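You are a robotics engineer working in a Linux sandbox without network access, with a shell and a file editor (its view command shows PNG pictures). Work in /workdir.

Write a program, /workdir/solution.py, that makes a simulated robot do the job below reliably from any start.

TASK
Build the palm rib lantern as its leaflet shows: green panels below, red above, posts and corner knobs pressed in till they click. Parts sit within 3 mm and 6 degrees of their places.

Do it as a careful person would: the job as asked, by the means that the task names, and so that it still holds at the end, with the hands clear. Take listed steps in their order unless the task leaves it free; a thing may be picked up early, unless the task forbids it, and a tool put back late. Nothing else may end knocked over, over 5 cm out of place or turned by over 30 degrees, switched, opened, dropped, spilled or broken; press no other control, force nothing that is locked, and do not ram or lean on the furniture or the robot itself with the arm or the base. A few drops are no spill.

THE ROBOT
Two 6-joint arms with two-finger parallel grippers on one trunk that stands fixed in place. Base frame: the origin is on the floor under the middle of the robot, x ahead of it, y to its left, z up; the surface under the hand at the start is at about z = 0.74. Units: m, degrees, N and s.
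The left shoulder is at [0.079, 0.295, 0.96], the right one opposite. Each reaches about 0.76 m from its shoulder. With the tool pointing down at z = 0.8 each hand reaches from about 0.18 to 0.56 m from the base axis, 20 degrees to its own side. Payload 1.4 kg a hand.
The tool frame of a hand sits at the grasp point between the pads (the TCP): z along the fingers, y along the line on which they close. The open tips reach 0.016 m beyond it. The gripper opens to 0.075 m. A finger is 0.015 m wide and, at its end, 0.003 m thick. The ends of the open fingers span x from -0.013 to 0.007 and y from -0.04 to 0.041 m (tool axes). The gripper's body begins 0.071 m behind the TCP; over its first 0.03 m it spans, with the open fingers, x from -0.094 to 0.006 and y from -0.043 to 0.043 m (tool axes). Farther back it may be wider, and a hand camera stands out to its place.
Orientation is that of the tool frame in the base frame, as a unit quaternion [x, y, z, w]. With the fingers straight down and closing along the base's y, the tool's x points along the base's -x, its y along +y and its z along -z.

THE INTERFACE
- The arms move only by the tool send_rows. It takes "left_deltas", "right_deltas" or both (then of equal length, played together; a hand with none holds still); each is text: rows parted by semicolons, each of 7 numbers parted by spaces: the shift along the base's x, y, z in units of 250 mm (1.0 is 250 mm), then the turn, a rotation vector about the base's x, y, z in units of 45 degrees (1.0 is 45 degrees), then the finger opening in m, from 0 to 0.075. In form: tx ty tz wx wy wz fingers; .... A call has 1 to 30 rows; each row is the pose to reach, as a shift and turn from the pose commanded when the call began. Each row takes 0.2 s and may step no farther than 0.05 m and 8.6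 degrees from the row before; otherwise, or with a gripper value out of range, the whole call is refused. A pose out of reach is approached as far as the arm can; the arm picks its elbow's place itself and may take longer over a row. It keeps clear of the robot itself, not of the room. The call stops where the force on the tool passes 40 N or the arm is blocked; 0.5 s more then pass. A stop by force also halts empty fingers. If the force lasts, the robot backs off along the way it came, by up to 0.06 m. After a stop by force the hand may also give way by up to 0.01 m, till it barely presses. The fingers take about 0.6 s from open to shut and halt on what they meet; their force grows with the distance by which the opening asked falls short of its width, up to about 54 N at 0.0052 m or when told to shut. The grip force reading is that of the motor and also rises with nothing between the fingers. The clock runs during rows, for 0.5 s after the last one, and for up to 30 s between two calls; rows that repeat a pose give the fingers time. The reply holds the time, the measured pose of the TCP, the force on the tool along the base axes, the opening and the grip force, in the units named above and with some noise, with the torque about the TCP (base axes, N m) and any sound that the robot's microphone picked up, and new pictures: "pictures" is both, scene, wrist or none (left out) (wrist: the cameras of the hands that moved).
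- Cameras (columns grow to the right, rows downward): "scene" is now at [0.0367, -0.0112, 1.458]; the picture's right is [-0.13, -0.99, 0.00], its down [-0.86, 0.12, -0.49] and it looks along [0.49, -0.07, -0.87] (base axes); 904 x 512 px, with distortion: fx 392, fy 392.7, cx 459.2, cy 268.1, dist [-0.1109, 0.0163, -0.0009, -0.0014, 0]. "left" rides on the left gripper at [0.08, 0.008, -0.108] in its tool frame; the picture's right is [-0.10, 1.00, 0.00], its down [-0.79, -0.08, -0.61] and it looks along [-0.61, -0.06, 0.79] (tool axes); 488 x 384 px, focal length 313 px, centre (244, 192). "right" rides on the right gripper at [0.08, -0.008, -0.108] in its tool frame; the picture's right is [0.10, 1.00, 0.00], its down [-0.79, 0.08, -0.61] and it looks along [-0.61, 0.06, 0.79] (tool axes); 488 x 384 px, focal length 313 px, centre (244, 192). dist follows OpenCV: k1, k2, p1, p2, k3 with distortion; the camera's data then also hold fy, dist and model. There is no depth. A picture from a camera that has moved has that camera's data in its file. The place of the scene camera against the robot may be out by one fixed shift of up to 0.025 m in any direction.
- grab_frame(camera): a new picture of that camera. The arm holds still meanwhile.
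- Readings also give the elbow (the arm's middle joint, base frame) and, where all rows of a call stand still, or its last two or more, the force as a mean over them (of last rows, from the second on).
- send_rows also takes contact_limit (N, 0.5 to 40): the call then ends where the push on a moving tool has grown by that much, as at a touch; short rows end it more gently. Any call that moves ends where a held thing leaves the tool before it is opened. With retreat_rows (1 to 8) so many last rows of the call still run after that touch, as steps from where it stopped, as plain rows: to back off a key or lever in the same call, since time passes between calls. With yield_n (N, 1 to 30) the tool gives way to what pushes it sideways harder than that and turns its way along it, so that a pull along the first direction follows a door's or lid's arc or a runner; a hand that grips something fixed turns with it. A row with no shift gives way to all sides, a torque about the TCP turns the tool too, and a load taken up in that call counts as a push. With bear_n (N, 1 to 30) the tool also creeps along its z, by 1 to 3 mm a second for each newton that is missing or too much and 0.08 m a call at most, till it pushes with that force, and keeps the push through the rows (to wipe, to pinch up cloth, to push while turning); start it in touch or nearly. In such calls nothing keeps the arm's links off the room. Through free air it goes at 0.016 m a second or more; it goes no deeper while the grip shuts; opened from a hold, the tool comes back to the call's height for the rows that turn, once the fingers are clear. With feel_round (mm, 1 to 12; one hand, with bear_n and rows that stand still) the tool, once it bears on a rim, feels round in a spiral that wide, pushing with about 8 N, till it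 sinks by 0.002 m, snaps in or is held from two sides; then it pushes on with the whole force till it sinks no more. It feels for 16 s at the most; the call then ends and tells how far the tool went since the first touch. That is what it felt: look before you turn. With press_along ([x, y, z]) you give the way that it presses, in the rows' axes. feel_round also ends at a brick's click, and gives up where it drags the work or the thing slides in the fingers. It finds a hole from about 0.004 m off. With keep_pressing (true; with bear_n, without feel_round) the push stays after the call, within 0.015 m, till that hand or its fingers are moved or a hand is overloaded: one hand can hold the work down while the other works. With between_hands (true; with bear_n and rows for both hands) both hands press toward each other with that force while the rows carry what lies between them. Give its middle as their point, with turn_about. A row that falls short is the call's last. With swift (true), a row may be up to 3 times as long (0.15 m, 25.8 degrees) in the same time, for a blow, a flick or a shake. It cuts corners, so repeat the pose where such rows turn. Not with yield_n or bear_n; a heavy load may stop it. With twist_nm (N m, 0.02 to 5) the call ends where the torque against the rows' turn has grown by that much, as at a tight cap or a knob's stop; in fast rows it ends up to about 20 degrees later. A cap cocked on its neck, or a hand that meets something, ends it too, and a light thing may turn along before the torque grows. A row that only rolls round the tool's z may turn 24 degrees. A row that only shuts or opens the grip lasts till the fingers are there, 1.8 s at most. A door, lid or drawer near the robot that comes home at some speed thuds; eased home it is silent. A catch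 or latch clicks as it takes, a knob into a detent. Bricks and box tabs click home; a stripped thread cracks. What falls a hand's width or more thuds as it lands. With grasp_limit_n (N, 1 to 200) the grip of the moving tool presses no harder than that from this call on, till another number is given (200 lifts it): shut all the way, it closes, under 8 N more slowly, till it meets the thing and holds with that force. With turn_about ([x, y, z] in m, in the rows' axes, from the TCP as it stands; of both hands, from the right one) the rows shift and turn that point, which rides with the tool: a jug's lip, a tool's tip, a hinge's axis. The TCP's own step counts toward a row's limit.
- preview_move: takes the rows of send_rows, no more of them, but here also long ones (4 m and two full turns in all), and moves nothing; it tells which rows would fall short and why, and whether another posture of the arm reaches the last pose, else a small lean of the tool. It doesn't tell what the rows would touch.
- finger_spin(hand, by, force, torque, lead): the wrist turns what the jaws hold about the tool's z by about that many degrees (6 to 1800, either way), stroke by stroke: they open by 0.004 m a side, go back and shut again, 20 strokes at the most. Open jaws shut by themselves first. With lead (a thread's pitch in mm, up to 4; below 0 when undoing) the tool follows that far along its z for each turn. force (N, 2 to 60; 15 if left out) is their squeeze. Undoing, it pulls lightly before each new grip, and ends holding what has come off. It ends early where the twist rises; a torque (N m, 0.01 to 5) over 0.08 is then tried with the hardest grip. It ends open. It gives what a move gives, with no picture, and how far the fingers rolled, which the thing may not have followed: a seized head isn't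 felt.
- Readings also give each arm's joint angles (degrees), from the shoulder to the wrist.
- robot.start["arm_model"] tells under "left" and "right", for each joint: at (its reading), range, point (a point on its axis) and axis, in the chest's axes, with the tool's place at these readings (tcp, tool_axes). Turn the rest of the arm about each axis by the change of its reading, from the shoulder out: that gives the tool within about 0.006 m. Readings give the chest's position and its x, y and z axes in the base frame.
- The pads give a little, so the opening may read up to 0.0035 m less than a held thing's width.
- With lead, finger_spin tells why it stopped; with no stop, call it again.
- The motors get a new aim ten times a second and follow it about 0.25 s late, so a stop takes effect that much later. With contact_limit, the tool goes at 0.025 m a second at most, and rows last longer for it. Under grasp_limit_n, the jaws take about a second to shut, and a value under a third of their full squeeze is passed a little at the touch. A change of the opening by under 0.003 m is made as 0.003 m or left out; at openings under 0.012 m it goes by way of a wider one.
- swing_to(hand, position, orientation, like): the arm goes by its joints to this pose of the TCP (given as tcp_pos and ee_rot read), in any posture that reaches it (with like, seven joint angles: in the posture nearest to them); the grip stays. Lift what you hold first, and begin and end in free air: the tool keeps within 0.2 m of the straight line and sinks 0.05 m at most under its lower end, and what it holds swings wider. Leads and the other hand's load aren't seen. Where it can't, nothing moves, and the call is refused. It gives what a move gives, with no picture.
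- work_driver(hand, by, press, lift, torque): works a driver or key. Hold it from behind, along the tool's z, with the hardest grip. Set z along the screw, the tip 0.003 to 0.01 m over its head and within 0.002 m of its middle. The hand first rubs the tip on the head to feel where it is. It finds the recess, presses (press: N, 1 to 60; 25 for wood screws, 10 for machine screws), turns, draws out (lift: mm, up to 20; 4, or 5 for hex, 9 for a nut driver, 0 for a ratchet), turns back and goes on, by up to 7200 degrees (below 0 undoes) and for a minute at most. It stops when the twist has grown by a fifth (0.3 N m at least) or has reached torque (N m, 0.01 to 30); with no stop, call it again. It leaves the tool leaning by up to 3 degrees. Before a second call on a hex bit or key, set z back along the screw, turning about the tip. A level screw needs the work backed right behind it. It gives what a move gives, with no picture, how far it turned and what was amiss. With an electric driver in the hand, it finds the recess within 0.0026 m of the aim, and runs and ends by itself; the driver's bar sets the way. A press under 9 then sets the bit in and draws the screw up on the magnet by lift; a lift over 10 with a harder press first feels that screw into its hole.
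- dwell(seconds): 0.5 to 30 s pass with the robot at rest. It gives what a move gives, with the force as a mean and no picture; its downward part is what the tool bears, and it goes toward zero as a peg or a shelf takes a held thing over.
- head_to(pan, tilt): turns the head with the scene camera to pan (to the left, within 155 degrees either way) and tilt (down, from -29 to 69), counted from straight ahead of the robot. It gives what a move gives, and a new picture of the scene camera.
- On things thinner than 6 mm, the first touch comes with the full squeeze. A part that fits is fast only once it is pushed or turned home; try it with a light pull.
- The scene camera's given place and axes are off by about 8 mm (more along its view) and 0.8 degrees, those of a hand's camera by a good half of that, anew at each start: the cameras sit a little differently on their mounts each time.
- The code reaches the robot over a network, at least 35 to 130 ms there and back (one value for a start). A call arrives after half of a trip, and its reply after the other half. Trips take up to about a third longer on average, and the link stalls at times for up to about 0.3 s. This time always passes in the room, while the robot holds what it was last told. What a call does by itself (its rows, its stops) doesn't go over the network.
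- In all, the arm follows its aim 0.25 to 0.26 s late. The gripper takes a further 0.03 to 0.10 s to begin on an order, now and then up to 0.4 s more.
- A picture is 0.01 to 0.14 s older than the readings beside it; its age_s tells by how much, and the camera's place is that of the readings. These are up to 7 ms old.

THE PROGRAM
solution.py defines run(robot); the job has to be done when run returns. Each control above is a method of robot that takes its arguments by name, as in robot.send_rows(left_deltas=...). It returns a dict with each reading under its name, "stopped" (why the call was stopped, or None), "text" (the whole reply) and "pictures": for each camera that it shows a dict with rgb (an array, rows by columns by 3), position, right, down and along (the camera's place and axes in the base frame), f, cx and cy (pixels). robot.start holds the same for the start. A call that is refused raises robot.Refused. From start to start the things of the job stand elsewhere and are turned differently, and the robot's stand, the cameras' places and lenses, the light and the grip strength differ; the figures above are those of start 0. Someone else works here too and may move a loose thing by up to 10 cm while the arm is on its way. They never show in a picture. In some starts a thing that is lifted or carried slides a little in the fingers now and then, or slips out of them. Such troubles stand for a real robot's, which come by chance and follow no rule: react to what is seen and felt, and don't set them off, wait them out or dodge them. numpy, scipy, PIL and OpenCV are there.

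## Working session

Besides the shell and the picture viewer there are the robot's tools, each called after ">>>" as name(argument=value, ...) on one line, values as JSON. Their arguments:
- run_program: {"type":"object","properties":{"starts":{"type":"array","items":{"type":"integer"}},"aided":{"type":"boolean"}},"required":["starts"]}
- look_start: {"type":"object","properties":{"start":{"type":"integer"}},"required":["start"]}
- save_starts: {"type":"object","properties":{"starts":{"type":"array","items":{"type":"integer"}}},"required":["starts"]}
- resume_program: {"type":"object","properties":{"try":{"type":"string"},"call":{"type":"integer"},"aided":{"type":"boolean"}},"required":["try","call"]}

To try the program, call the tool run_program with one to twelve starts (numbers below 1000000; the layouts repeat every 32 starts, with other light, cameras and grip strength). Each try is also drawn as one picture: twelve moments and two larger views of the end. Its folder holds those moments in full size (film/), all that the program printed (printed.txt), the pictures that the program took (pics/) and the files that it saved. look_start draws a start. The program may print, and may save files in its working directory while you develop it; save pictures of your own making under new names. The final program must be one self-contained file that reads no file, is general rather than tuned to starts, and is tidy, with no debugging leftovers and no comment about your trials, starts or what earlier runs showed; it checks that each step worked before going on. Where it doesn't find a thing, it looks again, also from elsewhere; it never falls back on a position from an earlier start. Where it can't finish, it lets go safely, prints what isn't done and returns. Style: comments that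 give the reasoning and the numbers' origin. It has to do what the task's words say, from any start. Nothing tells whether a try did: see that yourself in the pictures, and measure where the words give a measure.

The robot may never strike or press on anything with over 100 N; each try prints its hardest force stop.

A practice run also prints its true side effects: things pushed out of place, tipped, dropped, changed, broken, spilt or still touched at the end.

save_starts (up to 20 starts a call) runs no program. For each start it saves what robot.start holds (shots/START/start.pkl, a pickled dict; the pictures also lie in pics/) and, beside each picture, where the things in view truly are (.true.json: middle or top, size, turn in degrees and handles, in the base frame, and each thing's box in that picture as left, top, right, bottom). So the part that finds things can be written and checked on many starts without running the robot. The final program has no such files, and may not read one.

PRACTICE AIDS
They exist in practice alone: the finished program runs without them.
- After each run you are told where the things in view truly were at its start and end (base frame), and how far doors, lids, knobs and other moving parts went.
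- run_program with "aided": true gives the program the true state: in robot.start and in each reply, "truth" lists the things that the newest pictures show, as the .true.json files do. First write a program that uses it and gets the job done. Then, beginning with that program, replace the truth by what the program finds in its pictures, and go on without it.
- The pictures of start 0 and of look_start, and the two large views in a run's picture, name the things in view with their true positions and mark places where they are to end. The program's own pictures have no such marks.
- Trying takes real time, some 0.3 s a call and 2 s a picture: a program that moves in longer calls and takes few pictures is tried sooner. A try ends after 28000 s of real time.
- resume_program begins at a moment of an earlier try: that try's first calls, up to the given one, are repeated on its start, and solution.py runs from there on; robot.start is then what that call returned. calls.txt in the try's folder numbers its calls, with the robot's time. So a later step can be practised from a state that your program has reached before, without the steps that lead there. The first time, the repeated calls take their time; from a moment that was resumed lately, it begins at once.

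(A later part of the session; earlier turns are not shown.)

View /tmp/a.png

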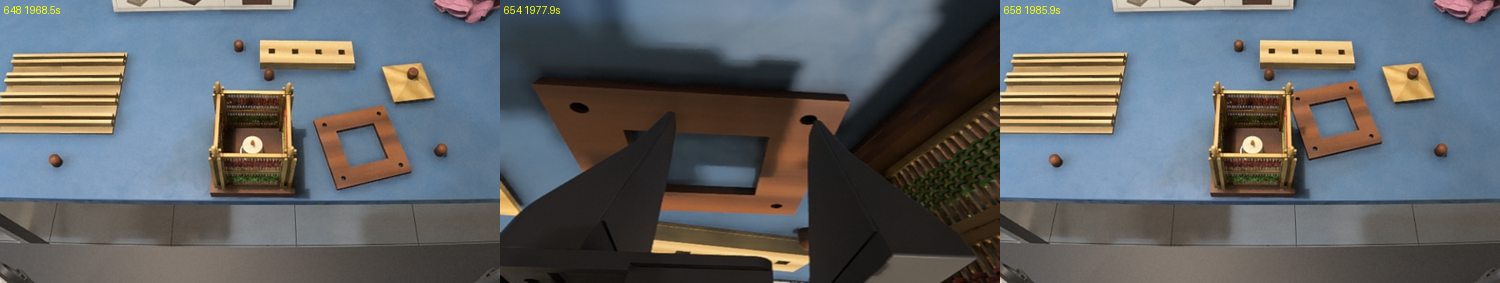

